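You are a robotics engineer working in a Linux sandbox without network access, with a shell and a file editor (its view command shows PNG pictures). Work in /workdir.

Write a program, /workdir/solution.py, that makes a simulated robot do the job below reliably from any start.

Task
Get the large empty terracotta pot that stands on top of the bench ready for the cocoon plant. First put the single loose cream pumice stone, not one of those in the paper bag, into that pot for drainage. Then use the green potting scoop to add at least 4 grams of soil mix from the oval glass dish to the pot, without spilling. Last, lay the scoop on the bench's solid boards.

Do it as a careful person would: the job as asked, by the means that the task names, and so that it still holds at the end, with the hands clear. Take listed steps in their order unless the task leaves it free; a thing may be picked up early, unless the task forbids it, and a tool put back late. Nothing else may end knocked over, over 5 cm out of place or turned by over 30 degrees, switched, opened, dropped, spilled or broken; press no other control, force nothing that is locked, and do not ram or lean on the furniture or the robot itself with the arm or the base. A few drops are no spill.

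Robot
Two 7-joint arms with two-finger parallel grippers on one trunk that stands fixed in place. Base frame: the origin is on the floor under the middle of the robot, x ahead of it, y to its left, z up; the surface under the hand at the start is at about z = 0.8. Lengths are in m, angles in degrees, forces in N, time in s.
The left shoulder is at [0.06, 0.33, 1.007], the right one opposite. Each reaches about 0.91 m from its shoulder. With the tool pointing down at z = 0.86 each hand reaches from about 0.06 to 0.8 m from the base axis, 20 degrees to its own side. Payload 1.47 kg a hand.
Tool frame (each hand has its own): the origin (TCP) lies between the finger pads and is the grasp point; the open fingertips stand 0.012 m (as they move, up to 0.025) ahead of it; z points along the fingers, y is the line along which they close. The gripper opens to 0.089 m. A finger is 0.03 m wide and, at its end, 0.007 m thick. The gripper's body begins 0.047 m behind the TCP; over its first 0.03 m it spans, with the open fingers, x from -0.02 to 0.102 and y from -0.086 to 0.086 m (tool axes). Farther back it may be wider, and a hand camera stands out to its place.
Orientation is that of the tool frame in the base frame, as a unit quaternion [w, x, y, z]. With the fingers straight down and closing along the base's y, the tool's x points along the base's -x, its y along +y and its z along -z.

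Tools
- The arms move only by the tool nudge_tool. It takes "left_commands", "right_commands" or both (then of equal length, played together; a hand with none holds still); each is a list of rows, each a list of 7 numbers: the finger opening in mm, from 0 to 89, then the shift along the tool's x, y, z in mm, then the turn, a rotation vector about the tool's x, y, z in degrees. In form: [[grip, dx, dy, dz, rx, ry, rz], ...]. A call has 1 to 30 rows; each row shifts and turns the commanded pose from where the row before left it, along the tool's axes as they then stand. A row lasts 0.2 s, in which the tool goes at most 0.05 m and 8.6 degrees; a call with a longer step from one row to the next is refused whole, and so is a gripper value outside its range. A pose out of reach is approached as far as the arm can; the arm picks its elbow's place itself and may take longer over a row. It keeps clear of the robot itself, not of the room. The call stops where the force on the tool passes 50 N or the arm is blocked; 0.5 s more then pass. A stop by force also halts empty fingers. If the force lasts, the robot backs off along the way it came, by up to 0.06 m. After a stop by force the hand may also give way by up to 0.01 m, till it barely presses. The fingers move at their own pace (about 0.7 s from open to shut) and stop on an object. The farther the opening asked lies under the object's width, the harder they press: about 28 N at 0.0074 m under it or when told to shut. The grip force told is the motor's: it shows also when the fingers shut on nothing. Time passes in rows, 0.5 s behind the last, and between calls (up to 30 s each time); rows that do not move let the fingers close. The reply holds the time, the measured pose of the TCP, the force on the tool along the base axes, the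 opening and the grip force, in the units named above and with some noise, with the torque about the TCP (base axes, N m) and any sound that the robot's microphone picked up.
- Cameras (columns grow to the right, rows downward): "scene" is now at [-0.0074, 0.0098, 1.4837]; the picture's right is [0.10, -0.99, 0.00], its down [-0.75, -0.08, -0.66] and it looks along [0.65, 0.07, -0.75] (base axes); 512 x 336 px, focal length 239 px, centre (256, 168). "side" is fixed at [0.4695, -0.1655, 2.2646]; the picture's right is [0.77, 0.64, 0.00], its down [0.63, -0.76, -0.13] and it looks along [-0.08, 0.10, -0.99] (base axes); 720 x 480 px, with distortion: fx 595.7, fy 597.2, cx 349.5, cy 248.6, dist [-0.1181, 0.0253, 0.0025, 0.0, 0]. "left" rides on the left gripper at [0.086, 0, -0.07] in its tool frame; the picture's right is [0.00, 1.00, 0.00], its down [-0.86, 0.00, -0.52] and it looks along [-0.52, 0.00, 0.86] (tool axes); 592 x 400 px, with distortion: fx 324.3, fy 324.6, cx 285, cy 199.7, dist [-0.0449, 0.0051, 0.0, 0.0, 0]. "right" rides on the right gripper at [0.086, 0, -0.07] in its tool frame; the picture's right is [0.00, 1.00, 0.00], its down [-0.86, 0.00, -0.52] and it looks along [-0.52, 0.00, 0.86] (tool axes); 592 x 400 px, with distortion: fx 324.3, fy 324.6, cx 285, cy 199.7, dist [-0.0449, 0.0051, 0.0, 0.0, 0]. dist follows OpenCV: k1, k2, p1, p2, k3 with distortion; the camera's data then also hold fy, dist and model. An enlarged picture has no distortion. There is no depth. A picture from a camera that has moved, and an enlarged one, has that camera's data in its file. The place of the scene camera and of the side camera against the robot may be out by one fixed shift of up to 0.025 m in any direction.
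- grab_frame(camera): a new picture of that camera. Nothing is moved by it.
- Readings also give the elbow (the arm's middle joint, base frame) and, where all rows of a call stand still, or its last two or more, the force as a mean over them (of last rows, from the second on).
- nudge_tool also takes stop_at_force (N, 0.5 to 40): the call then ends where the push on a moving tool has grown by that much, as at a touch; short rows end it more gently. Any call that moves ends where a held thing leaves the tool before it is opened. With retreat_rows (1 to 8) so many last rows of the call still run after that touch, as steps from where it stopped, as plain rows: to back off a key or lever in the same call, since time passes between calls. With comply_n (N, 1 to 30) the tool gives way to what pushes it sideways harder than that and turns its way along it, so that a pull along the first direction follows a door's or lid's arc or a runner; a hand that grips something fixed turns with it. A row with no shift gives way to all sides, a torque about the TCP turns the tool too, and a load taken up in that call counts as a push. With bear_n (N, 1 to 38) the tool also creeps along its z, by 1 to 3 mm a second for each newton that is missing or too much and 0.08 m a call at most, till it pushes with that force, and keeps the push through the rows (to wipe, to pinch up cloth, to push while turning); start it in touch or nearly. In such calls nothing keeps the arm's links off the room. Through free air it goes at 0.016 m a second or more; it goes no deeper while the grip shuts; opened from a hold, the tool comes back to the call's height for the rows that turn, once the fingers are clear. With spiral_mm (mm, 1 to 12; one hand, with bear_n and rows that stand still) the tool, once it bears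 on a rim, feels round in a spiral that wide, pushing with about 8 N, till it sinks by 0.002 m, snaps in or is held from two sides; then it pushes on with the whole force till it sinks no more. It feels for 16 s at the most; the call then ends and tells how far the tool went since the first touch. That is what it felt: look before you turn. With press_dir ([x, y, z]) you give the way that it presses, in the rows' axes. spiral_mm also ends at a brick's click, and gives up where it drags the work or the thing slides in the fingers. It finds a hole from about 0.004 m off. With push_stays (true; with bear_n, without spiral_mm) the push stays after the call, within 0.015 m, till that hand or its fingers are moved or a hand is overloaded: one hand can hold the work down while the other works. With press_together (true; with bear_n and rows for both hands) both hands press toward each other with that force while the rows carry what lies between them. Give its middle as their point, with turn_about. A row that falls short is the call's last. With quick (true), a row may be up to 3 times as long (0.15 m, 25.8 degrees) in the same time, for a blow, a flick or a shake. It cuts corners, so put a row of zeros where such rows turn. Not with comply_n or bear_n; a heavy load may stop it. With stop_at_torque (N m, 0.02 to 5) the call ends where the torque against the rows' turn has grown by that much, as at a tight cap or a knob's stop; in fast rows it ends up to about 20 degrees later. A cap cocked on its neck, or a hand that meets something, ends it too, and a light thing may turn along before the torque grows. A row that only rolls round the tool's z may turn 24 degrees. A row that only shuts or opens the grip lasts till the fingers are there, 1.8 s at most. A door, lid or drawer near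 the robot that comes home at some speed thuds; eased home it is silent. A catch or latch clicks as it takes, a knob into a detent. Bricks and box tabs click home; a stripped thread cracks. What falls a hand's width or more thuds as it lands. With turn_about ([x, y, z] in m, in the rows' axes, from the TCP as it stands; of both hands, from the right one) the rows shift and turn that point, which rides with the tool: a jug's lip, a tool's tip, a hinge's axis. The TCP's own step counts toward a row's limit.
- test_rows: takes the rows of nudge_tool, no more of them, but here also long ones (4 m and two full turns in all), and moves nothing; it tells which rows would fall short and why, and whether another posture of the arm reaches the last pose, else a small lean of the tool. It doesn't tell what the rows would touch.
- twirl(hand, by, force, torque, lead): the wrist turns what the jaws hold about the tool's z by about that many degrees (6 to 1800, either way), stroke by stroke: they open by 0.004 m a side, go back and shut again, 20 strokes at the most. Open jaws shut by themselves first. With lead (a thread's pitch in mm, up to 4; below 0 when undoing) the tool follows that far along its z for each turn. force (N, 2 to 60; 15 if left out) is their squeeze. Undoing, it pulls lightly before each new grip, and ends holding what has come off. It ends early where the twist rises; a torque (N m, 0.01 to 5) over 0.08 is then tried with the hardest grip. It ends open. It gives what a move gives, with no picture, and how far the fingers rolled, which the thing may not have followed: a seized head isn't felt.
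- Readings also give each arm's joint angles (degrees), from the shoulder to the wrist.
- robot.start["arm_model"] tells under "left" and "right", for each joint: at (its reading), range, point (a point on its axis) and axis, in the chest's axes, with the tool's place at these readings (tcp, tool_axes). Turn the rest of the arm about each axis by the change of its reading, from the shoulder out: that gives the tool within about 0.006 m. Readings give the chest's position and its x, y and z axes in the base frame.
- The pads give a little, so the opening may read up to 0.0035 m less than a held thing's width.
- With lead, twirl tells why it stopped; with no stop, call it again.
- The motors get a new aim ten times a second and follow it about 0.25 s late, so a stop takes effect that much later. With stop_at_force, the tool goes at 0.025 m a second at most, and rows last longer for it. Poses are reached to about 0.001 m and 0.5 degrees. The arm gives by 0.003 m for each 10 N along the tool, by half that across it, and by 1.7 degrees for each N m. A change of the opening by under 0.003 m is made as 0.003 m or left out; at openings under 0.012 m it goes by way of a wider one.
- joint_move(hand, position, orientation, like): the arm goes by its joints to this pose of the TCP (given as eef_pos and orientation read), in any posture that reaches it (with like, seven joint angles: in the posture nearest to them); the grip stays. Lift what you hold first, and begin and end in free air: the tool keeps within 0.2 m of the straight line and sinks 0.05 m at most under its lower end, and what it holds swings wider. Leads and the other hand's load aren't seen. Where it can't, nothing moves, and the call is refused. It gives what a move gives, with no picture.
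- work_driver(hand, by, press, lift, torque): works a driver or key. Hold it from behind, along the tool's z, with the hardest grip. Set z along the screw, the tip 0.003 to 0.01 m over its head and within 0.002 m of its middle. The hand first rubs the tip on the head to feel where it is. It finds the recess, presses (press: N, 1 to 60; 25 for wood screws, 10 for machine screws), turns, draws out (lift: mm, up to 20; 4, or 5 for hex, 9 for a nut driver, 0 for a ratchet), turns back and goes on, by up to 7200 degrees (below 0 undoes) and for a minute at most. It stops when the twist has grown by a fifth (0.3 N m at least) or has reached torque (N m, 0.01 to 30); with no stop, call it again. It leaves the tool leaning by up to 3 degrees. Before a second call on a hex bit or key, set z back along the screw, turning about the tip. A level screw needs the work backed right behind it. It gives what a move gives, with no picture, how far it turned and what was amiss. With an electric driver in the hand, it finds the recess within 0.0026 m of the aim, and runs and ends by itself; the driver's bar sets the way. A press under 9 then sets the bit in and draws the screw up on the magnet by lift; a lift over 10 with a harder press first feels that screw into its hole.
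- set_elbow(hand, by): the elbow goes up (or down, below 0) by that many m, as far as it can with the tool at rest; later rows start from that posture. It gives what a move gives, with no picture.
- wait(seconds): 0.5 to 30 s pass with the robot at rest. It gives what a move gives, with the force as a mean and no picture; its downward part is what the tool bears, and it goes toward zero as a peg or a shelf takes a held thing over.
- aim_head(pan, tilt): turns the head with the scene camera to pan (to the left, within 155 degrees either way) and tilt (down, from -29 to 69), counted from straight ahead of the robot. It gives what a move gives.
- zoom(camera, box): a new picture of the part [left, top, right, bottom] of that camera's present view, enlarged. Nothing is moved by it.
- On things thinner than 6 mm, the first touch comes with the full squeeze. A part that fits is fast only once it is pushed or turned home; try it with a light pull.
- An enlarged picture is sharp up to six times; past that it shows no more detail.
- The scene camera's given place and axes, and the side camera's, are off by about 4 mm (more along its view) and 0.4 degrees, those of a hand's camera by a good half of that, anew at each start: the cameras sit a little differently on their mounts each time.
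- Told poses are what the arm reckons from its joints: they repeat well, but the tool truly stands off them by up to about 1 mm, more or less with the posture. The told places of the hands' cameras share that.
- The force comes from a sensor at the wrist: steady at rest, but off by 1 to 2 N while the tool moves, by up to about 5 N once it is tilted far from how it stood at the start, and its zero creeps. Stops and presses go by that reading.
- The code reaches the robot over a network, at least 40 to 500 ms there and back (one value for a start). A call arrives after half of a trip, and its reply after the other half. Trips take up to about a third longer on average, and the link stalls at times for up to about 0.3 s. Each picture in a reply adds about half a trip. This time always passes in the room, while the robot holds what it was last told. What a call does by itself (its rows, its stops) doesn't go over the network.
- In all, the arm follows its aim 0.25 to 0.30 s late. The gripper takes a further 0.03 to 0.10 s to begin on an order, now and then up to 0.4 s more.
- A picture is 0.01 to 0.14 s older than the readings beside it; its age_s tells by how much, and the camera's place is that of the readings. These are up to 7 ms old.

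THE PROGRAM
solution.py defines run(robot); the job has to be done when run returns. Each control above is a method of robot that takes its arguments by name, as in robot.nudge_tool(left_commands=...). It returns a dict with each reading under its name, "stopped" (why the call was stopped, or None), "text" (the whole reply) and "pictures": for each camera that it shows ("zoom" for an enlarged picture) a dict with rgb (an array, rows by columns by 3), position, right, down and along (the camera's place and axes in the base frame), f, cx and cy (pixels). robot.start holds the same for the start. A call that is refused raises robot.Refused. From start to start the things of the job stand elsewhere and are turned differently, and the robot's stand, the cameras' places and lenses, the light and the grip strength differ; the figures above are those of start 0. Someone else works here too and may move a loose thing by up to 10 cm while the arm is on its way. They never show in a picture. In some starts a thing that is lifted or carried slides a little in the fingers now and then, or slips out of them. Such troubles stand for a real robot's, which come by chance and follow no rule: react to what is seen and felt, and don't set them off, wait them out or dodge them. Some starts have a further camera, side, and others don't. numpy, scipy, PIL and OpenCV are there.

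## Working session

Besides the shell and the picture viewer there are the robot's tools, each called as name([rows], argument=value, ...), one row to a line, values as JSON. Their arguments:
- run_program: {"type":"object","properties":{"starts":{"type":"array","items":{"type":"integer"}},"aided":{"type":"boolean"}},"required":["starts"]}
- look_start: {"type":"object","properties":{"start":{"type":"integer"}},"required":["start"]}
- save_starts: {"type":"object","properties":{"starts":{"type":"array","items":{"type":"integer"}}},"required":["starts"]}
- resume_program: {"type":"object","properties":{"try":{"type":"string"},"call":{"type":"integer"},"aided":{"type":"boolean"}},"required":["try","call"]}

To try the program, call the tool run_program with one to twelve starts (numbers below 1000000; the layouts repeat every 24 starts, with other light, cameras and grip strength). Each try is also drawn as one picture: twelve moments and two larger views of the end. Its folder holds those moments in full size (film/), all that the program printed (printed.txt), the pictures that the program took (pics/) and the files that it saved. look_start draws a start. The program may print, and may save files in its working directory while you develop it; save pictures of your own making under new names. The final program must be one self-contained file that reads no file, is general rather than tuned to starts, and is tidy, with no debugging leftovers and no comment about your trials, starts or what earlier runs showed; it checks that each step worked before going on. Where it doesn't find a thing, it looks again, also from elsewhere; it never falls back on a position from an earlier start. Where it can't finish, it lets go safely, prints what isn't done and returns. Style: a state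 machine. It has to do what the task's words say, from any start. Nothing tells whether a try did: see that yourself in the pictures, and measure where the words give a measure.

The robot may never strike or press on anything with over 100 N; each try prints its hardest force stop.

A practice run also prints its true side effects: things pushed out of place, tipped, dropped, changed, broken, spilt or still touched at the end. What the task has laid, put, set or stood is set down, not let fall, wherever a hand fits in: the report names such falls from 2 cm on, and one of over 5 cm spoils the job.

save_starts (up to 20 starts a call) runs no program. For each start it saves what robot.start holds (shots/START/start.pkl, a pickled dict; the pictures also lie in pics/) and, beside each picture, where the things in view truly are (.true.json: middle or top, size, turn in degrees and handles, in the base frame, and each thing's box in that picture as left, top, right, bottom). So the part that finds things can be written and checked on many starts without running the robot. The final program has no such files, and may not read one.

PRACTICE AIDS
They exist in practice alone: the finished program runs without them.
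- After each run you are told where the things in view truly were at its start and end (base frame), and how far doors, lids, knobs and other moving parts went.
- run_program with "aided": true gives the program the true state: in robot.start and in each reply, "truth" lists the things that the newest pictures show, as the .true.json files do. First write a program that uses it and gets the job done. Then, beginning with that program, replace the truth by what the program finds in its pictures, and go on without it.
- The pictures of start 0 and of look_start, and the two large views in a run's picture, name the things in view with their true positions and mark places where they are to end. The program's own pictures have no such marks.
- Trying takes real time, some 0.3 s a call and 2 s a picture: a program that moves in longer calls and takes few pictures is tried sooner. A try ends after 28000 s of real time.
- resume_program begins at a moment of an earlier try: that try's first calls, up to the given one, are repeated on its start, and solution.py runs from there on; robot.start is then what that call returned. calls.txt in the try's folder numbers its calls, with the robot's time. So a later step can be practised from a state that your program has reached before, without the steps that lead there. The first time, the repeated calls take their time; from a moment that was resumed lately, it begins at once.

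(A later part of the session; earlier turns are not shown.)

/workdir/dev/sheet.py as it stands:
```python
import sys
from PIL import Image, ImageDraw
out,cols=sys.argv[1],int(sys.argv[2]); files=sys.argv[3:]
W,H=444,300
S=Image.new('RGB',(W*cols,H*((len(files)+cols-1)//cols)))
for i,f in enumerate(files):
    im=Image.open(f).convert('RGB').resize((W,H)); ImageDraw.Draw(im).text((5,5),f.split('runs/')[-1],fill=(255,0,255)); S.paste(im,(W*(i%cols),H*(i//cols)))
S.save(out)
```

```bash
cd /workdir; ls runs | tail -20; cat runs/050_start430/log.txt | head -150; cat runs/050_start430/printed.txt
```

```text
048_start389
048_start390
048_start391
048_start394
048_start410
049_start408
049_start415
049_start416
050_start420
050_start421
050_start422
050_start423
050_start424
050_start425
050_start426
050_start427
050_start428
050_start429
050_start430
050_start431
== align_head 0
  joint t 3.4 left (0.4395 0.5003 1.16) w 0.0889 (6 -11 -26 95 -5 94 -20) None
  joint t 6.7 right (0.4404 -0.5004 1.16) w 0.0889 (4 -10 -25 95 -4 94 -20) None
pot 0.8247 (0.3915 -0.1645 0.898)
  joint t 11.2 right (0.3465 -0.1864 1.081) w 0.0889 (24 -52 2 147 2 61 -1) None
pot 1 (0.3979 -0.1501 0.898)
shift (0.0064 0.0144 0)
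== survey 11.2
  joint t 13.8 right (0.44 -0.5005 1.16) w 0.0889 (4 -10 -24 95 -4 94 -20) None
pot 0.8267 (0.3979 -0.1501 0.898)
dish 0.8665 (0.39 0.104 0.84) 80
scoop 0.8851 (0.322 -0.33 0.8112) 340
== find_stone 13.8
stones (0.6352 (0.5324 0.5194)) (0.537 (0.5305 0.5173)) (0.3452 (0.5891 0.5928))
== size_stone 13.8
  joint t 18.6 left (0.4855 0.5005 1.05) w 0.0889 (-5 -22 -15 133 -9 45 7) None
  nudge t 19.8 left (0.4865 0.501 0.9911) w 0.0889 F (-1 0.2 0.8) (-5 -19 -16 140 -9 35 7) None
stones (0.8507 (0.5225 0.5138)) (0.8389 (0.5225 0.5138)) (0.2284 (0.5894 0.6343))
stone widths 24.99 29.93 -44
== pick_stone 19.8
stone grasp 80 -75.65 15 0.149
  nudge t 21.8 left (0.4864 0.5008 0.9912) w 0.0547 F (-0.3 0.5 0.9) (-5 -19 -16 140 -9 34 7) None
  nudge t 23 left (0.4865 0.5011 1.05) w 0.0547 F (-0.2 0.3 0.9) (-5 -22 -15 133 -9 44 7) None
  joint t 25.9 left (0.5186 0.5187 1.05) w 0.0547 (-5 1 -24 104 16 74 -88) None
  nudge t 27.3 left (0.5188 0.519 0.9894) w 0.0547 F (0.2 0 0.8) (-5 3 -24 112 17 65 -90) None
stones (0.9649 (0.5233 0.5119)) (0.9642 (0.5233 0.5121)) (0.3161 (0.5836 0.5959))
  nudge t 29.2 left (0.5195 0.5177 0.9049) w 0.0547 F (0.6 0.4 0.4) (-6 8 -23 119 23 53 -96) None
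stones (0.8658 (0.5237 0.512)) (0.7758 (0.5237 0.5121)) (0.2008 (0.3887 0.571))
  nudge t 30.9 left (0.5198 0.516 0.8697) w 0.0547 F (0.4 0.1 0.5) (-6 12 -22 121 26 49 -99) None
  nudge t 33.9 left (0.5202 0.5181 0.8292) w 0.0547 F (0.3 0 0.8) (-8 16 -20 123 30 43 -103) None
  nudge t 35.3 left (0.5202 0.5181 0.8295) w 0.0289 F (0.2 0 0.7) (-8 16 -20 123 30 43 -103) None
stone width 0.0289
  nudge t 36.7 left (0.5198 0.5177 0.8493) w 0.0289 F (0.4 0.1 0.3) (-7 14 -21 122 28 46 -101) None
inward (0 0 0)
  nudge t 38.7 left (0.5197 0.5177 0.9734) w 0.0289 F (0.5 0 0.3) (-6 4 -22 113 18 63 -91) None
== place_stone 38.7
carry (47.18 23.29 9.585 87.09 -4.022 69.96 2.505)
  nudge t 44.4 left (0.3962 -0.1495 0.9631) w 0.022 F (0.3 0 0) (35 24 25 88 -11 70 6) None
pot 0.8108 (0.4029 -0.151 0.898)
  nudge t 46.1 left (0.4032 -0.1506 0.9335) w 0 F (0 0.5 -0.2) (35 27 24 89 -12 67 8) stopped in row 1 (left hand): the held thing left the tool; the commanded pose is now the measured one
!! the left hand lost what it held
== recover 46.1
  nudge t 47.1 left (0.403 -0.1508 0.9593) w 0 F (-0.1 0.3 -0.2) (35 26 25 86 -11 71 7) None
  nudge t 48.6 left (0.4029 -0.1503 0.9598) w 0.0889 F (0.1 0.1 -0.1) (35 26 25 86 -11 71 7) None
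== survey 48.6
  nudge t 50.2 left (0.403 -0.1498 1.05) w 0.0889 F (0.3 0.3 -0.2) (37 26 25 72 -11 85 6) None
  joint t 53.1 left (0.4413 0.4987 1.16) w 0.0889 (-1 -10 -20 95 -3 94 -21) None
pot 0.8177 (0.413 -0.1234 0.898)
dish 0.8699 (0.39 0.104 0.84) 80
scoop 0.8832 (0.322 -0.33 0.8112) 340
== check_stone 53.1
  nudge t 56.7 left (0.4403 0.5 1.16) w 0.0889 F (0 0.1 0.1) (-1 -10 -20 95 -3 94 -21) None
  joint t 58.8 left (0.3817 -0.0845 1.05) w 0.0889 (41 -8 11 121 2 44 -1) None
  nudge t 59.8 left (0.3828 -0.0839 1.022) w 0.0889 F (0.5 -0.4 0.4) (41 -8 11 125 3 38 -2) None
pot 1 (0.4173 -0.1237 0.898)
stone area 5.385
== survey 59.8
  nudge t 61.5 left (0.3833 -0.0831 1.049) w 0.0889 F (0.7 -0.2 0.9) (41 -9 10 122 3 43 -2) None
  joint t 64.4 left (0.4407 0.4985 1.16) w 0.0889 (-7 -10 -14 95 -3 94 -22) None
pot 0.8058 (0.4129 -0.1232 0.898)
dish 0.8696 (0.39 0.104 0.84) 80
scoop 0.8882 (0.322 -0.33 0.8112) 340
== pick_scoop 64.4
lean 6
  nudge t 67.2 right (0.4401 -0.5001 1.16) w 0.0889 F (0.1 0 0) (4 -10 -24 95 -4 94 -20) None
  joint t 69.2 right (0.3165 -0.328 1.049) w 0.0889 (5 -50 -2 144 -4 80 24) None
  nudge t 70.2 right (0.3165 -0.3279 1.028) w 0.0889 F (0 0.1 -0.2) (5 -51 -2 148 -4 77 24) None
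scoop 0.9425 (0.32 -0.326 0.8112) 340
scoop at (0.3193 -0.3254 0.8112) -19.42
  nudge t 72.7 right (0.3149 -0.3236 0.8978) w 0.0338 F (0.1 0.1 0) (5 -47 -1 168 -4 54 26) None
scoop 0.9105 (0.3173 -0.3254 0.8112) 340
scoop at (0.3178 -0.3261 0.8112) -19.36
  nudge t 74.5 right (0.3123 -0.3249 0.8579) w 0.0338 F (0 -0.1 -0.2) (4 -42 -2 173 -5 44 26) None
  nudge t 77.4 right (0.3123 -0.3236 0.8261) w 0.0346 F (-0.2 0.1 0.9) (4 -36 -1 175 -5 35 26) stopped in row 10 (right hand): the force on the tool changed by as much as was asked; the commanded pose now lies on the row's line, as far along as the tool got
  nudge t 78.4 right (0.3123 -0.3234 0.8281) w 0.0338 F (0.1 -0.1 0) (4 -36 -1 175 -5 35 26) None
  nudge t 79.8 right (0.3126 -0.3234 0.8283) w 0.0099 F (0.4 0 0.3) (4 -36 -1 175 -5 36 26) None
  nudge t 81.2 right (0.3118 -0.3235 0.8479) w 0.0099 F (0 0.3 0) (4 -40 -1 173 -5 42 26) None
inward (0.06 0 0)
  nudge t 83.6 right (0.3723 -0.3244 0.9805) w 0.0099 F (0.1 -0.2 -0.2) (4 -37 -1 149 -3 63 24) None
== dig 83.6
hold 0.9299 (0.003 0.0005 0.0193) 0.7661 0.3879 load 0
carry (28.95 8.08 14.23 106.3 -1.453 65.3 -76.89)
  nudge t 89.6 right (0.4383 0.0194 0.9756) w 0.0099 F (-0.1 0.2 -0.2) (37 8 6 106 0 65 -79) None
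hold 1 (0.0035 -0.0006 0.0181) 0.6963 1.347 load 0
  nudge t 92.3 right (0.4511 -0.0016 0.9744) w 0.0099 F (0 0 -0.5) (45 12 6 102 -26 75 -61) None
dish 0.8801 (0.388 0.104 0.84) 80
  nudge t 94 right (0.4535 -0.009 0.9552) w 0.0099 F (0.4 -0.2 -0.3) (48 16 6 101 -34 79 -55) None
  nudge t 100.2 right (0.4244 0.0398 0.886) w 0.0099 F (0.5 -0.5 -0.4) (50 22 6 103 -29 69 -51) None
  nudge t 103.2 right (0.4285 0.0366 0.9329) w 0.0099 F (-0.1 0.3 -0.5) (37 10 9 110 -2 58 -75) None
hold 0.9112 (0.0003 -0.0005 0.0191) 0.8477 0.4592 load 10.44
  nudge t 110.8 right (0.4189 0.0348 0.9334) w 0.0099 F (-0.2 0.4 -0.3) (32 -2 14 133 -10 27 -65) None
  nudge t 112.4 right (0.4257 0.0382 0.9349) w 0.0099 F (-0.2 0.4 -0.1) (31 11 14 110 -2 59 -73) None
hold 0.9766 (0.0005 -0.0011 0.0196) 1.096 1.068 load 12.68
  nudge t 114.7 right (0.4208 0.0477 0.9737) w 0.0099 F (0 0.1 -0.4) (32 9 15 105 -2 65 -72) None
== pour 114.7
  nudge t 118.5 right (0.447 -0.1808 0.974) w 0.0095 F (-0.2 0.4 -0.3) (19 -11 2 128 2 62 -100) None
pot 0.4444 (0.4147 -0.1253 0.898)
hold 0.9626 (-0.004 -0.0003 0.0202) 5.643 0.9259 load 12.4
  nudge t 126 right (0.4165 -0.128 0.9921) w 0.0095 F (1.2 -0.5 -1) (33 13 31 120 -61 106 -38) None
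  nudge t 130.8 right (0.4019 -0.1043 1.011) w 0.0095 F (1.2 -0.2 -1) (45 26 26 114 -69 125 -34) None
hold 0.8692 (-0.0052 -0.0012 0.0211) 4.758 1.057 load 0
  nudge t 135.4 right (0.444 -0.1746 0.9948) w 0.0091 F (0 0.3 -0.3) (23 -13 2 127 -5 65 -93) None
== lay_scoop 135.4
carry (-3.807 -49.86 -1.822 156.2 7.516 68.68 -67.39)
  nudge t 138.6 right (0.3185 -0.3251 0.9764) w 0.0091 F (-0.2 0.7 -0.3) (4 -50 -8 156 2 69 -62) None
  nudge t 140.2 right (0.3193 -0.3252 0.8827) w 0.0091 F (-0.1 0.4 0.1) (4 -44 -10 169 2 49 -64) None
hold 0.9439 (-0.0087 -0.0005 0.0213) 2.277 0.0501 load 0
  nudge t 142.1 right (0.3223 -0.3205 0.8637) w 0.0091 F (-0.3 0.2 -0.2) (5 -38 -9 169 2 46 -63) None
  nudge t 144.9 right (0.3202 -0.321 0.8323) w 0.0091 F (-0.5 0 0.9) (6 -33 -10 172 2 37 -64) stopped in row 10 (right hand): the force on the tool changed by as much as was asked; the commanded pose now lies on the row's line, as far along as the tool got
  nudge t 146.3 right (0.3202 -0.321 0.8323) w 0.0338 F (-0.1 0.2 -0.1) (6 -33 -10 172 2 37 -64) None
  nudge t 147.9 right (0.3206 -0.3213 0.8624) w 0.0338 F (-0.2 0.5 -0.1) (5 -39 -9 170 1 45 -62) None
  nudge t 149.9 right (0.3217 -0.3213 1.013) w 0.0889 F (-0.1 0.6 0.1) (6 -48 -7 149 1 75 -60) None
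scoop 0.9344 (0.3158 -0.3261 0.8112) 60
== check_job 149.9
  nudge t 151.8 right (0.3222 -0.3215 1.05) w 0.0889 F (-0.2 0.6 -0.2) (6 -47 -6 142 2 81 -59) None
  joint t 153.7 right (0.4401 -0.5002 1.16) w 0.0889 (-10 -9 -12 95 -2 94 -22) None
  nudge t 155.5 left (0.4399 0.4997 1.16) w 0.0889 F (0.2 -0.1 0) (-8 -10 -14 95 -3 94 -22) None
  joint t 157.6 left (0.3843 -0.0856 1.05) w 0.0889 (41 -8 11 120 2 44 -2) None
  nudge t 158.6 left (0.3834 -0.0863 1.021) w 0.0889 F (0.3 -0.3 0.9) (41 -7 11 124 3 39 -2) None
pot 1 (0.4173 -0.124 0.898)
  nudge t 160.5 left (0.3837 -0.086 1.05) w 0.0889 F (0.4 -0.4 0.5) (41 -8 11 120 3 44 -2) None
  joint t 163.3 left (0.4411 0.4992 1.159) w 0.0889 (-8 -10 -14 95 -2 94 -22) None
place_stone: the left hand lost what it held
soil area 30.4 poured 12.4 {'survey': 3}
Done: the stone and the soil mix are in the pot, and the scoop lies on the bench.
```

```bash
cd /workdir; ls runs/050_start430 runs/050_start430/pics runs/050_start430/film; cat runs/050_start430/calls.txt | head -120
```

```text
runs/050_start430:
bench1.png
bench2.png
bench3.png
calls.txt
film
film.png
log.txt
pics
printed.txt
solution.py

runs/050_start430/film:
00_0s.png
01_14s.png
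02_20s.png
03_37s.png
04_50s.png
05_64s.png
06_70s.png
07_90s.png
08_100s.png
09_126s.png
10_145s.png
11_163s.png

runs/050_start430/pics:
000_left.json
000_left.png
000_right.json
000_right.png
000_scene.json
000_scene.png
000_side.json
000_side.png
005_scene.json
005_scene.png
007_right.json
007_right.png
010_scene.json
010_scene.png
011_zoom.json
011_zoom.png
015_left.json
015_left.png
021_left.json
021_left.png
023_left.json
023_left.png
033_left.json
033_left.png
040_scene.json
040_scene.png
045_left.json
045_left.png
046_left.json
046_left.png
050_scene.json
050_scene.png
055_right.json
055_right.png
057_right.json
057_right.png
066_right.json
066_right.png
069_right.json
069_right.png
071_scene.json
071_scene.png
076_right.json
076_right.png
080_right.json
080_right.png
084_right.json
084_right.png
085_right.json
085_right.png
089_right.json
089_right.png
094_right.json
094_right.png
101_right.json
101_right.png
108_left.json
108_left.png
109_left.json
109_left.png
1 3.4 s joint_move
2 6.7 s joint_move
3 8.1 s aim_head
4 8.3 s grab_frame
5 11.2 s joint_move
6 11.4 s grab_frame
7 13.8 s joint_move
8 14.0 s grab_frame
9 15.8 s zoom
10 18.6 s joint_move
11 19.8 s nudge_tool
12 20.0 s grab_frame
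13 21.8 s nudge_tool
14 23.0 s nudge_tool
15 25.9 s joint_move
16 27.3 s nudge_tool
17 27.6 s grab_frame
18 29.2 s nudge_tool
19 29.4 s grab_frame
20 30.9 s nudge_tool
21 33.9 s nudge_tool
22 35.3 s nudge_tool
23 36.7 s nudge_tool
24 38.7 s nudge_tool
25 44.4 s nudge_tool
26 44.7 s grab_frame
27 46.1 s nudge_tool
28 47.1 s nudge_tool
29 48.6 s nudge_tool
30 50.2 s nudge_tool
31 53.1 s joint_move
32 53.3 s grab_frame
33 56.7 s nudge_tool
34 58.8 s joint_move
35 59.8 s nudge_tool
36 60.0 s grab_frame
37 60.4 s grab_frame
38 61.5 s nudge_tool
39 64.4 s joint_move
40 64.6 s grab_frame
41 67.2 s nudge_tool
42 69.2 s joint_move
43 70.2 s nudge_tool
44 70.4 s grab_frame
45 72.7 s nudge_tool
46 72.9 s grab_frame
47 74.5 s nudge_tool
48 77.4 s nudge_tool
49 78.4 s nudge_tool
50 79.8 s nudge_tool
51 81.2 s nudge_tool
52 83.6 s nudge_tool
53 83.9 s grab_frame
54 89.6 s nudge_tool
55 89.8 s grab_frame
56 92.3 s nudge_tool
57 92.5 s grab_frame
58 94.0 s nudge_tool
59 100.2 s nudge_tool
60 103.2 s nudge_tool
61 103.4 s grab_frame
62 110.8 s nudge_tool
63 112.4 s nudge_tool
64 112.7 s grab_frame
65 114.7 s nudge_tool
66 118.5 s nudge_tool
67 118.7 s grab_frame
68 119.1 s grab_frame
69 126.0 s nudge_tool
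70 130.8 s nudge_tool
71 131.0 s grab_frame
72 135.4 s nudge_tool
73 138.6 s nudge_tool
74 140.2 s nudge_tool
75 140.4 s grab_frame
76 142.1 s nudge_tool
77 144.9 s nudge_tool
78 146.3 s nudge_tool
79 147.9 s nudge_tool
80 149.9 s nudge_tool
81 150.1 s grab_frame
82 151.8 s nudge_tool
83 153.7 s joint_move
84 155.5 s nudge_tool
85 157.6 s joint_move
86 158.6 s nudge_tool
87 158.9 s grab_frame
88 159.3 s grab_frame
89 160.5 s nudge_tool
90 163.3 s joint_move
```

```bash
cd /workdir; R=runs/050_start430; python dev/sheet.py /tmp/s430.png 3 $R/pics/023_left.png $R/pics/033_left.png $R/pics/040_scene.png $R/pics/045_left.png $R/pics/046_left.png $R/pics/109_left.png $R/film/03_37s.png $R/film/04_50s.png $R/film/05_64s.png; cat dev/p_job.py
```

```text
# ---------------------------------------------------------------- the job

def home_in(name, place, go, see):
    """Go toward a thing and look again, till it is seen where the hand was aimed. Gives its place."""
    for _ in range(4):
        go(place)
        aimed, place = place, see(place)
        if place is None:
            raise Setback(f"the {name} is not where it was")
        if apart(aimed, place) < 0.01:
            return place
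    raise Setback(f"the {name} does not stay in its place")


def scoop_grasp(scoop, lean, spot=SCOOP_GRASP, facing=0):
    """The tool's pose that takes the scoop by a spot of its handle; as a rule just behind the bowl and facing it."""
    grasp = grasp_from_above(np.array([spot, 0.0, BENCH_Z]), facing, lean)
    return scoop @ lying_scoop(np.zeros(3), 0.0).inverse() @ grasp


def swung(hold):
    """The scoop's pose in the tool's frame as it was, and as it would be after a swing between the pads."""
    pinch = np.array([0.0, 0.0, hold.p[2]])
    return [Pose(pinch, turn("y", -angle)) @ Pose(hold.p - pinch, hold.R) for angle in (0, 15, 30, 45, 60, -15)]


class Job:
    """The state machine. Each state is a method that returns the next state, or None at the end.

    align_head > survey > find_stone > size_stone > pick_stone > place_stone > check_stone > survey >
    pick_scoop (or fetch_scoop) > dig > pour > lay_scoop > check_job. A setback leads by recover to a
    new survey; a state that keeps coming back leads to give_up. The left hand moves the stone, the
    right one the scoop.
    """

    def __init__(self, robot):
        self.link = Link(robot)
        self.left, self.right = self.hands = Hand(self.link, "left"), Hand(self.link, "right")
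        self.head, self.head_shift = None, np.zeros(3)
        self.bench = self.pot = self.dish = self.stone = self.stone_heading = self.scoop = None
        self.hold = None  # the scoop's pose in the right hand's frame
        self.scoop_home = self.bare_floor = None
        self.tried_places, self.tried_headings, self.failed_grasps = [], [], []
        self.stone_lifted = self.stone_in_pot = self.scoop_loaded = self.scoop_laid = False
        self.poured = 0.0
        self.visits = Counter()

    def run(self):
        state = self.align_head
        while state:
            name = state.__name__
            self.visits[name] += 1
            log('==', name, self.link.readings['time_s'])  # DEV
            if self.visits[name] > MORE_PATIENCE.get(name, PATIENCE):
                state = self.give_up
            try:
                state = state()
            except (Setback, ValueError, cv2.error) as setback:  # the last two: a picture that shows too little
                print(f"{name}: {setback}")
                log('!!', setback)  # DEV
                state = self.recover

    def next_step(self):
        if not self.stone_in_pot:
            if self.left.holds:
                return self.place_stone
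            return self.check_stone if self.stone_lifted else self.find_stone
        if self.right.holds:
            return self.dig if self.poured < ENOUGH else self.lay_scoop
        return self.check_job if self.scoop_laid and self.poured >= ENOUGH else self.pick_scoop

    # ---- looking and planning

    def head_view(self, middle=None, half=None):
        """The head camera's view, or an enlarged one of the bench round middle."""
        if middle is None:
            view = self.head = View(self.link.call("grab_frame", camera="scene")["pictures"]["scene"])
        else:
            corners = self.head.pixels(at_height(middle, BENCH_Z) + 1.15 * half * CIRCLE)
            size = np.array(self.head.rgb.shape[1::-1])
            box = np.r_[np.clip(corners.min(0), 0, size - 40), np.clip(corners.max(0), 40, size)]
            view = View(self.link.call("zoom", camera="scene", box=box.astype(int).tolist())["pictures"]["zoom"])
        view.eye += self.head_shift
        return view

    def hand_views(self):
        """Views of the whole bench from the free hands, each with the place that it looks at."""
        for hand in self.hands:
            if not hand.holds:
                for y in (0.4, 0.1):
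                    place = WORK_MIDDLE + [0.0, y * hand.outward, 0.0]
                    self.work_with(hand).travel(hand.over(place, 1.24))
                    yield hand.look(), place

    def search(self, find, name, view):
        """Find a thing in the given view, or else from elsewhere."""
        found = find(view, WORK_MIDDLE, WORK_HALF)
        if found is not None:
            return found
        for view, place in self.hand_views():
            found = find(view, place, (0.3, 0.4))
            if found is not None:
                return found
        raise Setback(f"the {name} is not to be seen")

    def work_with(self, hand):
        (self.right if hand is self.left else self.left).park()
        return hand

    def crowding(self, pose, opening, margin=GRASP_MARGINS[1]):
        """How deep the hand's outermost points would reach into things, in sum; more where a grasp has failed."""
        points = pose.apply(hand_bulk(opening))
        heights = self.bench.height_at(points, margin)
        heights[apart(points, self.pot) < POT_RADIUS + 0.012] = POT_RIM_Z - BENCH_Z
        heights[oval_radius(self.dish, points, DISH_HALF_AXES + 0.012) < 1] = DISH_RIM_Z - BENCH_Z
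        heights[oval_radius(self.dish, points, SOIL_HALF_AXES) < 0.9] = 0.0
        depths = np.maximum(BENCH_Z + heights + 0.006 - points[:, 2], 0) * (heights > 0)
        return float(depths.sum() + 0.02 * sum(map(pose.resembles, self.failed_grasps)))

    def clearance(self, points):
        """About how far the points lie from the pot and the dish."""
        to_dish = (oval_radius(self.dish, points, DISH_HALF_AXES) - 1) * DISH_HALF_AXES[1]
        return np.minimum(to_dish, apart(points, self.pot) - POT_RADIUS)

    def lift(self, hand, edge):
        """Lift a thing with the given edge, but first bring it in from the bench's front, low over the boards."""
        z = hand.pose.p[2] + CARRY_Z - edge[:, 2].min()
        low, inward = hand.pose.raised(0.02), np.zeros(3)
        hand.move(low, step=0.008)
        room = WORK_MIDDLE[0] + 0.04 - edge[:, 0].max()
        for shift in np.arange(0.01, room, 0.01)[:, None] * toward(0):
            close = self.clearance(edge + shift).min() < 0.015 or self.bench.height_at(edge + shift, 0.015).any()
            if close or self.crowding(Pose(low.p + shift, low.R), hand.width, SHIFT_MARGIN):
                break
            inward = shift
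        log('inward', inward)  # DEV
        hand.move(Pose(low.p + inward, low.R), Pose(at_height(low.p + inward, z), low.R))

    # ---- getting one's bearings

    def align_head(self):
        """The head camera's place is known only roughly: compare its view of the pot with a hand's."""
        for hand in self.hands:
            hand.park()
        self.link.call("aim_head", pan=0, tilt=55)
        rough = find_pot(self.head_view(), WORK_MIDDLE, WORK_HALF)
        if rough is not None:
            hand = self.right if rough[1] < 0 else self.left
            hand.travel(hand.over(rough, 1.18))
            exact = find_pot(hand.look(), rough, 0.045)
            if exact is not None:
                self.head_shift += exact - rough
        log('shift', self.head_shift)  # DEV
        return self.survey

    def survey(self):
        for hand in self.hands:
            hand.park()
        view = self.head_view()
        self.pot = self.search(find_pot, "pot", view)
        self.dish = self.search(find_dish, "dish", view)
        self.scoop = find_scoop(view, WORK_MIDDLE, WORK_HALF)
        things = [np.vstack([at_height(self.pot, BENCH_Z + z) + r * CIRCLE for z, r in POT_PROFILE]),
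                  np.vstack([self.dish.raised(dz).apply(CIRCLE * DISH_HALF_AXES) for dz in (-0.03, 0.012)])]
        if self.scoop:
            things.append(self.scoop.apply(SCOOP_OUTLINE))
        self.bench = Bench(view, things)
        cv2.imwrite('bench%d.png' % self.visits['survey'], np.clip(self.bench.plan.rgb * np.where(self.bench.room > 0, 1, .6)[..., None] + self.bench.heights[..., None] * [0, 900, 0], 0, 255).astype(np.uint8)[::-1, ::-1, ::-1])  # DEV
        return self.next_step()

    def recover(self):
        """Put a held scoop back, emptied over the dish; get the hands clear of the bench; look afresh."""
        if self.right.holds:
            self.hoist_scoop()
            if self.scoop_loaded:
                self.scoop_loaded = False
                self.carry_over(self.dish.p)
                rocks = [(0.885, -25, 0), (0.865, -65, 0), (0.865, -65, 25), (0.865, -65, -25), (CARRY_Z, -10, 0)]
                self.right.move(*(self.scoop_at(self.dish.p, -0.02, *rock) for rock in rocks), step=0.008, spin=4)
                log('left in the bowl', 1e4 * self.check_hold())  # DEV
            self.right.put_back()
        self.scoop_loaded = False
        for hand in self.hands:
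            hand.rise(0.96)
            if not hand.holds and hand.opening != WIDE_OPEN:
                hand.grip(WIDE_OPEN)
        return self.survey if self.head else self.align_head

    # ---- the stone

    def stone_candidates(self):
        """Places that may be the stone: on the boards, in the dish, and as the hands' cameras see them."""
        for y in (0.42, 0.0, -0.42):
            middle = WORK_MIDDLE + [0.0, y, 0.0]
            places = find_stones(self.head_view(middle, 0.28), middle, (0.25, 0.28), 0.35)
            yield from filter(self.bench.surrounds, places)
        self.left.travel(self.left.over(self.dish.p, 1.15))
        yield from find_stones_on_soil(self.left.look(), self.dish)
        for view, place in self.hand_views():
            yield from filter(self.bench.surrounds, find_stones(view, place, (0.25, 0.3), 0.25))

    def find_stone(self):
        self.left.park()
        for place in self.stone_candidates():
            if all(apart(place, other) > 0.02 for other in self.tried_places):
                self.stone = place
                self.tried_places.append(place)
                return self.size_stone
        self.tried_places.clear()
        raise Setback("the stone is not to be seen")

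    def spot_stone(self, view, likeness):
        """The stone's place as the left hand's camera sees it."""
        on_soil = self.stone[2] > SOIL_Z
        seen = find_stones_on_soil(view, self.dish) if on_soil else find_stones(view, self.stone, 0.15, likeness)
        if not seen:
            raise Setback("the stone is not where it seemed to be")
        self.tried_places.clear()
        return seen[0]

    def size_stone(self):
        """See from right above how the stone is turned: taken across its corners, it is squeezed out."""
        hand = self.work_with(self.left)
        hand.travel(hand.over(self.stone, 1.09))
        view = hand.look()
        aimed, self.stone = self.stone, self.spot_stone(view, 0.46)
        if apart(aimed, self.stone) > 0.04:
            return self.size_stone
        self.stone_heading = stone_heading(view, self.stone)
        return self.pick_stone

    def stone_grasp(self):
        """A grasp on the stone's flat sides, with room round the hand, that has not been tried yet."""
        under, handy = self.stone - STONE_MIDDLE * UP, heading_of(self.stone - self.left.shoulder) - 20

        def cost(choice):
            heading, lean = choice
            askew = np.radians(heading - self.stone_heading)
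            poor_hold = abs(np.sin(2 * askew)) + 0.6 * abs(np.sin(askew))
            tried = sum(abs((heading - other + 90) % 180 - 90) < 25 for other in self.tried_headings)
            crowding = self.crowding(grasp_from_above(under, heading, lean), STONE_OPENING)
            return 50 * crowding + tried + poor_hold + abs(heading - handy) / 400 + abs(lean) / 30

        headings = handy + (self.stone_heading - handy) % 10 + np.arange(-110, 110, 10)
        choices = sorted(product(headings, (0, 15, -12, -21)), key=cost)
        return self.left.reachable(grasp_from_above(under, *choice) for choice in choices)

    def pick_stone(self):
        hand, grasp = self.left, self.stone_grasp()
        log('stone grasp', (heading_of(grasp.R[:, 0]) - self.stone_heading + 90) % 180 - 90, heading_of(grasp.R[:, 0]) - heading_of(self.stone - hand.shoulder), pitch_of(grasp.R[:, 0]), self.crowding(grasp, STONE_OPENING))  # DEV
        hand.grip(STONE_OPENING)
        hand.travel(grasp.raised(0.16))
        for likeness, height in ((0.46, 0.075), (0.28, 0.04)):
            aimed, self.stone = self.stone, self.spot_stone(hand.look(), likeness)
            if apart(aimed, self.stone) > 0.03:
                return self.size_stone
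            grasp = Pose(grasp.p + self.stone - aimed, grasp.R)
            hand.move(grasp.raised(height))
        self.tried_headings.append(heading_of(grasp.R[:, 0]))
        if hand.feel(grasp, force=5) and hand.pose.p[2] > grasp.p[2] + (0.015 if self.stone[2] > SOIL_Z else 0.005):
            raise Setback("the fingers met something on their way down")
        hand.take()
        log('stone width', hand.width)  # DEV
        if not 0.016 < hand.width < 0.036:
            hand.grip(STONE_OPENING)
            raise Setback("the fingers did not close on the stone")
        self.tried_headings.clear()
        self.stone_lifted = True
        self.lift(hand, self.stone + 0.02 * CIRCLE)
        return self.place_stone

    def place_stone(self):
        """Lower the stone into the pot till the hand's knuckles are just above the rim, and let go."""
        hand = self.work_with(self.left)

        def in_mouth(pot):
            turns = (tool_axes(heading_of(pot - hand.shoulder), lean) for lean in (0, 10, 20, 30, 40))
            return hand.reachable((Pose(pot + 0.01 * UP - R @ KNUCKLES, R) for R in turns), CARRY_Z + 0.01)

        self.pot = home_in("pot", self.pot, lambda pot: hand.carry(in_mouth(pot).raised(0.1)),
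                           lambda pot: self.spot_pot(hand, pot))
        low = in_mouth(self.pot)
        hand.move(low.raised(0.07))
        if hand.feel(low, force=2.5):
            if hand.pose.p[2] > low.p[2] + 0.014:
                raise Setback("the hand met the pot too early")
            hand.move(hand.pose.raised(0.003))
        hand.grip(hand.width + 0.007)
        hand.move(low.raised(0.1))
        return self.check_stone

    def spot_pot(self, hand, near):
        """The pot's place as the hand's camera sees it, or else the head's."""
        seen = find_pot(hand.look(), near, 0.14)
        return find_pot(self.head_view(), near, 0.25) if seen is None else seen

    def look_into_pot(self):
        hand = self.work_with(self.left)
        hand.rise(0.98)
        hand.grip(WIDE_OPEN)
        self.pot = home_in("pot", self.pot, lambda pot: hand.travel(hand.over(pot, 1.12)),
                           lambda pot: self.spot_pot(hand, pot))
        return PotFloor(hand.look(), self.pot)

    def check_stone(self):
        self.bare_floor = self.look_into_pot()
        log('stone area', 1e4 * self.bare_floor.stone_area())  # DEV
        self.stone_in_pot, self.stone_lifted = self.bare_floor.stone_area() > STONE_IN_POT, False
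        return self.survey

    # ---- the scoop

    def locate_scoop(self):
        """The exact pose of the scoop, which lies on the boards under the right hand."""
        view = self.right.look()
        rough = find_scoop(view, self.scoop.p, 0.22, 0.45)  # the view may show only a part of it
        if rough is None:
            raise Setback("the scoop is not where it was")
        scoop = fit_scoop(view, [rough], SLACK_ON_BOARDS)[0]
        return lying_scoop(scoop.p, heading_of(scoop.R[:, 0]))

    def locate_fallen_scoop(self):
        """The pose of a scoop that may lie on or in something, from two views by the right hand."""
        def look(place):
            self.right.travel(self.right.over(place, 1.2))
            view = self.right.look()
            return view, sight_scoop(view, place)

        for place in ([self.scoop.p] if self.scoop else []) + [self.pot, self.dish.p]:
            with suppress(Setback):
                view, sight = look(place)
                across = toward(heading_of(sight[1] - sight[0]) + 90)
                across *= np.sign(across @ (view.eye - sight[1]))
                other_view, other_sight = look(view.eye - 0.08 * across)
                return triangulate_scoop([view, other_view], [sight, other_sight])
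        return self.search(find_scoop, "scoop", self.head_view())

    def check_hold(self):
        """See how the scoop sits in the fingers now. Gives the area of soil in its bowl."""
        view, tool = self.right.look(), self.right.pose
        scoop, share = fit_scoop(view, [tool @ hold for hold in swung(self.hold)], SLACK_IN_HAND)
        h = tool.inverse() @ scoop; log('hold', share, h.p, np.degrees(np.arcsin(h.R[2, 0])), np.degrees(np.arcsin(h.R[1, 2])), 'load', 1e4 * soil_in_bowl(view, scoop, tool))  # DEV
        if share < 0.35 or not self.right.holds:
            raise Setback("the scoop does not sit in the fingers as it should")
        self.hold = tool.inverse() @ scoop
        return soil_in_bowl(view, scoop, tool)

    def hoist_scoop(self):
        """Raise the held scoop till all of it, as it hangs now, is above the things on the boards."""
        with suppress(Setback):
            self.check_hold()
        lowest = (self.right.pose @ self.hold).apply(SCOOP_OUTLINE)[:, 2].min()
        self.right.rise(self.right.pose.p[2] + CARRY_Z - lowest)

    def scoop_at(self, place, ahead, z, pitch, roll=0.0):
        """The tool's pose that has the scoop's tip at height z, so far ahead of a place."""
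        axes = scoop_axes(SCOOP_HEADING, pitch, roll)
        tip = at_height(place + ahead * toward(SCOOP_HEADING), z)
        return Pose(tip - axes @ SCOOP_TIP, axes) @ self.hold.inverse()

    def digging_lean(self, scoop):
        """The lean for a grasp to dig with; None if the scoop does not lie free, or is out of such reach."""
        if self.clearance(scoop.apply(SCOOP_OUTLINE)).min() > 0:
            for margin, lean in product(GRASP_MARGINS, SCOOP_LEANS):
                grasp = scoop_grasp(scoop, lean)
                if not self.crowding(grasp, SCOOP_OPENING, margin) and self.right.reaches(grasp):
                    return lean
        return None

    def take_scoop(self, grasp):
        hand = self.right
        self.failed_grasps.append(grasp)
        if hand.feel(grasp.raised(-0.008), force=4) and hand.pose.p[2] > grasp.p[2] + 0.008:
            raise Setback("the fingers met something on their way down")
        hand.move(hand.pose.raised(0.002))
        hand.take()
        if not hand.holds or hand.width > 0.014:
            hand.grip(SCOOP_OPENING)
            raise Setback("the fingers did not close on the scoop")
        self.failed_grasps.pop()
        self.hold, self.scoop_laid = hand.pose.inverse() @ self.scoop, False
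        if self.scoop_home is None:
            self.scoop_home = self.scoop.p
        self.lift(hand, self.scoop.apply(SCOOP_OUTLINE))

    def pick_scoop(self):
        hand = self.work_with(self.right)
        lean = self.scoop and self.digging_lean(self.scoop)
        log('lean', lean)  # DEV
        if not lean:
            return self.fetch_scoop
        hand.grip(WIDE_OPEN)
        hand.travel(scoop_grasp(self.scoop, lean).raised(0.2))
        for height in (0.07, 0.03):
            aimed, self.scoop = self.scoop, self.locate_scoop()
            log('scoop at', self.scoop.p, heading_of(self.scoop.R[:, 0]))  # DEV
            if apart(aimed.apply(SCOOP_OUTLINE), self.scoop.apply(SCOOP_OUTLINE)).max() > 0.035:
                return self.pick_scoop
            hand.opening = SCOOP_OPENING
            hand.move(scoop_grasp(self.scoop, lean).raised(height))
        self.take_scoop(scoop_grasp(self.scoop, lean))
        return self.next_step()

    def fetch_scoop(self):
        """Take a scoop that lies awkwardly wherever the hand has room; unless that suits digging, lay it down anew."""
        hand = self.work_with(self.right)
        hand.grip(WIDE_OPEN)
        self.scoop = self.locate_fallen_scoop()
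        choices = product((0, 180), (SCOOP_GRASP, *SPARE_GRASPS), SCOOP_LEANS + SPARE_LEANS)
        grasps = {scoop_grasp(self.scoop, lean, spot, facing): (facing, spot, lean) for facing, spot, lean in choices}
        grasp = hand.reachable(sorted(grasps, key=lambda pose: self.crowding(pose, SCOOP_OPENING, 0.0)))
        log('fetch', grasps[grasp], self.crowding(grasp, SCOOP_OPENING))  # DEV
        hand.grip(SCOOP_OPENING)
        hand.travel(grasp.raised(0.08))
        self.take_scoop(grasp)
        return self.next_step() if grasps[grasp] in product([0], [SCOOP_GRASP], SCOOP_LEANS) else self.lay_scoop

    def spot_dish(self, near):
        dish = find_dish(self.head_view(), near, 0.35)
        self.dish = dish or self.dish
        return dish and dish.p

    def dig(self):
        """Draw the scoop through the soil, and rock off over the dish whatever sits loosely."""
        hand = self.work_with(self.right)
        self.hoist_scoop()
        hand.carry(self.scoop_at(self.dish.p, 0.0, CARRY_Z, 0))
        for z, aside in STROKES:
            self.check_hold()
            middle = home_in("dish", self.dish.p, lambda dish: hand.move(self.scoop_at(dish, -0.04, 0.915, -25)),
                             self.spot_dish)
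            at = middle + aside * toward(SCOOP_HEADING + 90)
            hand.move(self.scoop_at(at, -0.06, 0.885, -35))
            self.scoop_loaded = True
            stroke = [(-0.055, z + 0.022, -35), (-0.03, z + 0.002, -35), (0.005, z, -28)]
            hand.feel(*(self.scoop_at(at, *point) for point in stroke), force=8)
            out = [(0.015, 0.85, -20), (0.02, 0.89, -8), (0.02, 0.915, 0)]
            hand.move(*(self.scoop_at(at, *point) for point in out), step=0.006, spin=3)
            self.check_hold()
            rocks = [(0, 22), (0, -22), (-18, 0), (0, 22), (0, -22), (0, 0)]
            hand.move(*(self.scoop_at(at, 0.02, 0.915, *rock) for rock in rocks), spin=6)
            load = self.check_hold()
            if load + self.poured >= ENOUGH:
                break
        if load <= EMPTY:
            raise Setback("the scoop came up empty")
        self.carry_over(self.dish.p)
        return self.pour

    def carry_over(self, place):
        self.right.move(self.scoop_at(place, 0.03, CARRY_Z, 0), step=0.016, spin=2)

    def pour(self):
        """Tip the scoop over the middle of the pot's mouth till its bowl is seen to be empty."""
        def pose(ahead, above, pitch, roll=0.0):
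            tool = self.scoop_at(self.pot, ahead, POT_RIM_Z + above, pitch, roll)
            return tool.raised(max(0.0, POT_RIM_Z + 0.008 - tool.apply(CAMERA_CORNER)[2]))

        hand = self.right
        self.pot = home_in("pot", self.pot, self.carry_over, lambda pot: self.spot_pot(hand, pot))
        load = self.check_hold()
        way = [(0.02, 0.018, -20), (0.008, -0.005, -40), (-0.003, -0.015, -60), (-0.008, -0.015, -80)]
        hand.move(*(pose(*point) for point in way), step=0.005, spin=3)
        for pitch in (-100, -108, -115):
            hand.move(*(pose(-0.012, -0.012, pitch, roll) for roll in (0, 15, -15, 0)), step=0.012, spin=5)
            left_over = self.check_hold()
            if left_over <= EMPTY:
                break
        self.poured, self.scoop_loaded = self.poured + load - left_over, left_over > EMPTY
        hand.move(pose(-0.005, 0.02, -80), pose(0.01, 0.045, -45), pose(0.03, 0.06, -10))
        if self.scoop_loaded:
            raise Setback("soil stays in the scoop")
        return self.next_step()

    def resting_places(self):
        """Poses of the scoop on bare boards, clear of everything and handy; near where it lay first."""
        places = grid(self.scoop_home, 0.3, 0.015).reshape(-1, 3)
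        rated = []
        for heading in (60, 90, 30, 120):
            points = places[:, None] + SCOOP_OUTLINE[::8] @ turn("z", heading).T
            room = np.minimum(self.bench.room_at(points), self.clearance(points)).min(1)
            costs = apart(places, self.scoop_home) - 10 * np.minimum(room, 0.045) + abs(heading - 60) / 1000
            rated += [(costs[k], k, heading) for k in np.flatnonzero(room > 0.015)]
        rests = (lying_scoop(places[k], heading) for _, k, heading in sorted(rated))
        return filter(self.digging_lean, rests)

    def lay_scoop(self):
        hand = self.work_with(self.right)
        tools = (rest @ self.hold.inverse() for rest in self.resting_places())
        down = hand.reachable(tool for tool in tools if not self.crowding(tool, SCOOP_OPENING))
        self.scoop = down @ self.hold
        hand.carry(down.raised(CARRY_Z - SCOOP_REST_Z))
        hand.move(down.raised(0.05))
        with suppress(Setback):  # an odd grasp may hide the scoop; the touch tells enough then
            self.check_hold()
        down = self.scoop @ self.hold.inverse()
        hand.move(down.raised(0.03))
        if not hand.feel(down.raised(-0.015), force=2.5) or hand.pose.p[2] > down.p[2] + 0.024:
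            raise Setback("the scoop did not come to rest on the boards")
        hand.grip(SCOOP_OPENING)
        hand.move(hand.pose.raised(0.03), step=0.01)
        hand.opening = WIDE_OPEN
        hand.move(down.raised(0.18))
        self.scoop = self.locate_scoop()
        if self.bench.room_at(self.scoop.apply(SCOOP_OUTLINE)).min() <= 0:
            raise Setback("the scoop does not lie on the bare boards")
        self.scoop_laid = True
        return self.next_step()

    # ---- the end

    def check_job(self):
        soil = self.look_into_pot().soil_area(self.bare_floor)
        print('soil area %.1f' % (1e4 * soil), 'poured %.1f' % (1e4 * self.poured), {k: n for k, n in self.visits.items() if n > 1})  # DEV
        if soil < ENOUGH_IN_POT:
            self.poured = 0.0
            raise Setback("there is too little soil in the pot")
        self.left.park()
        print("Done: the stone and the soil mix are in the pot, and the scoop lies on the bench.")
        return None

    def give_up(self):
        """Put what the hands hold back where it was taken from, park them, and tell what is left to do."""
        for hand in self.hands:
            for step in (hand.put_back, hand.park):
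                try:
                    step()
                except Setback as setback:
                    print(f"give_up: {setback}")
        steps = {"the stone is not in the pot": self.stone_in_pot,
                 "the pot is not seen to hold 4 g of soil mix": self.poured >= ENOUGH,
                 "the scoop has not been laid on the boards": self.scoop_laid}
        missing = [text for text, done in steps.items() if not done] or ["the result could not be checked"]
        print(f"Not done: {'; '.join(missing)}.")
        return None


def run(robot):
    Job(robot).run()
```

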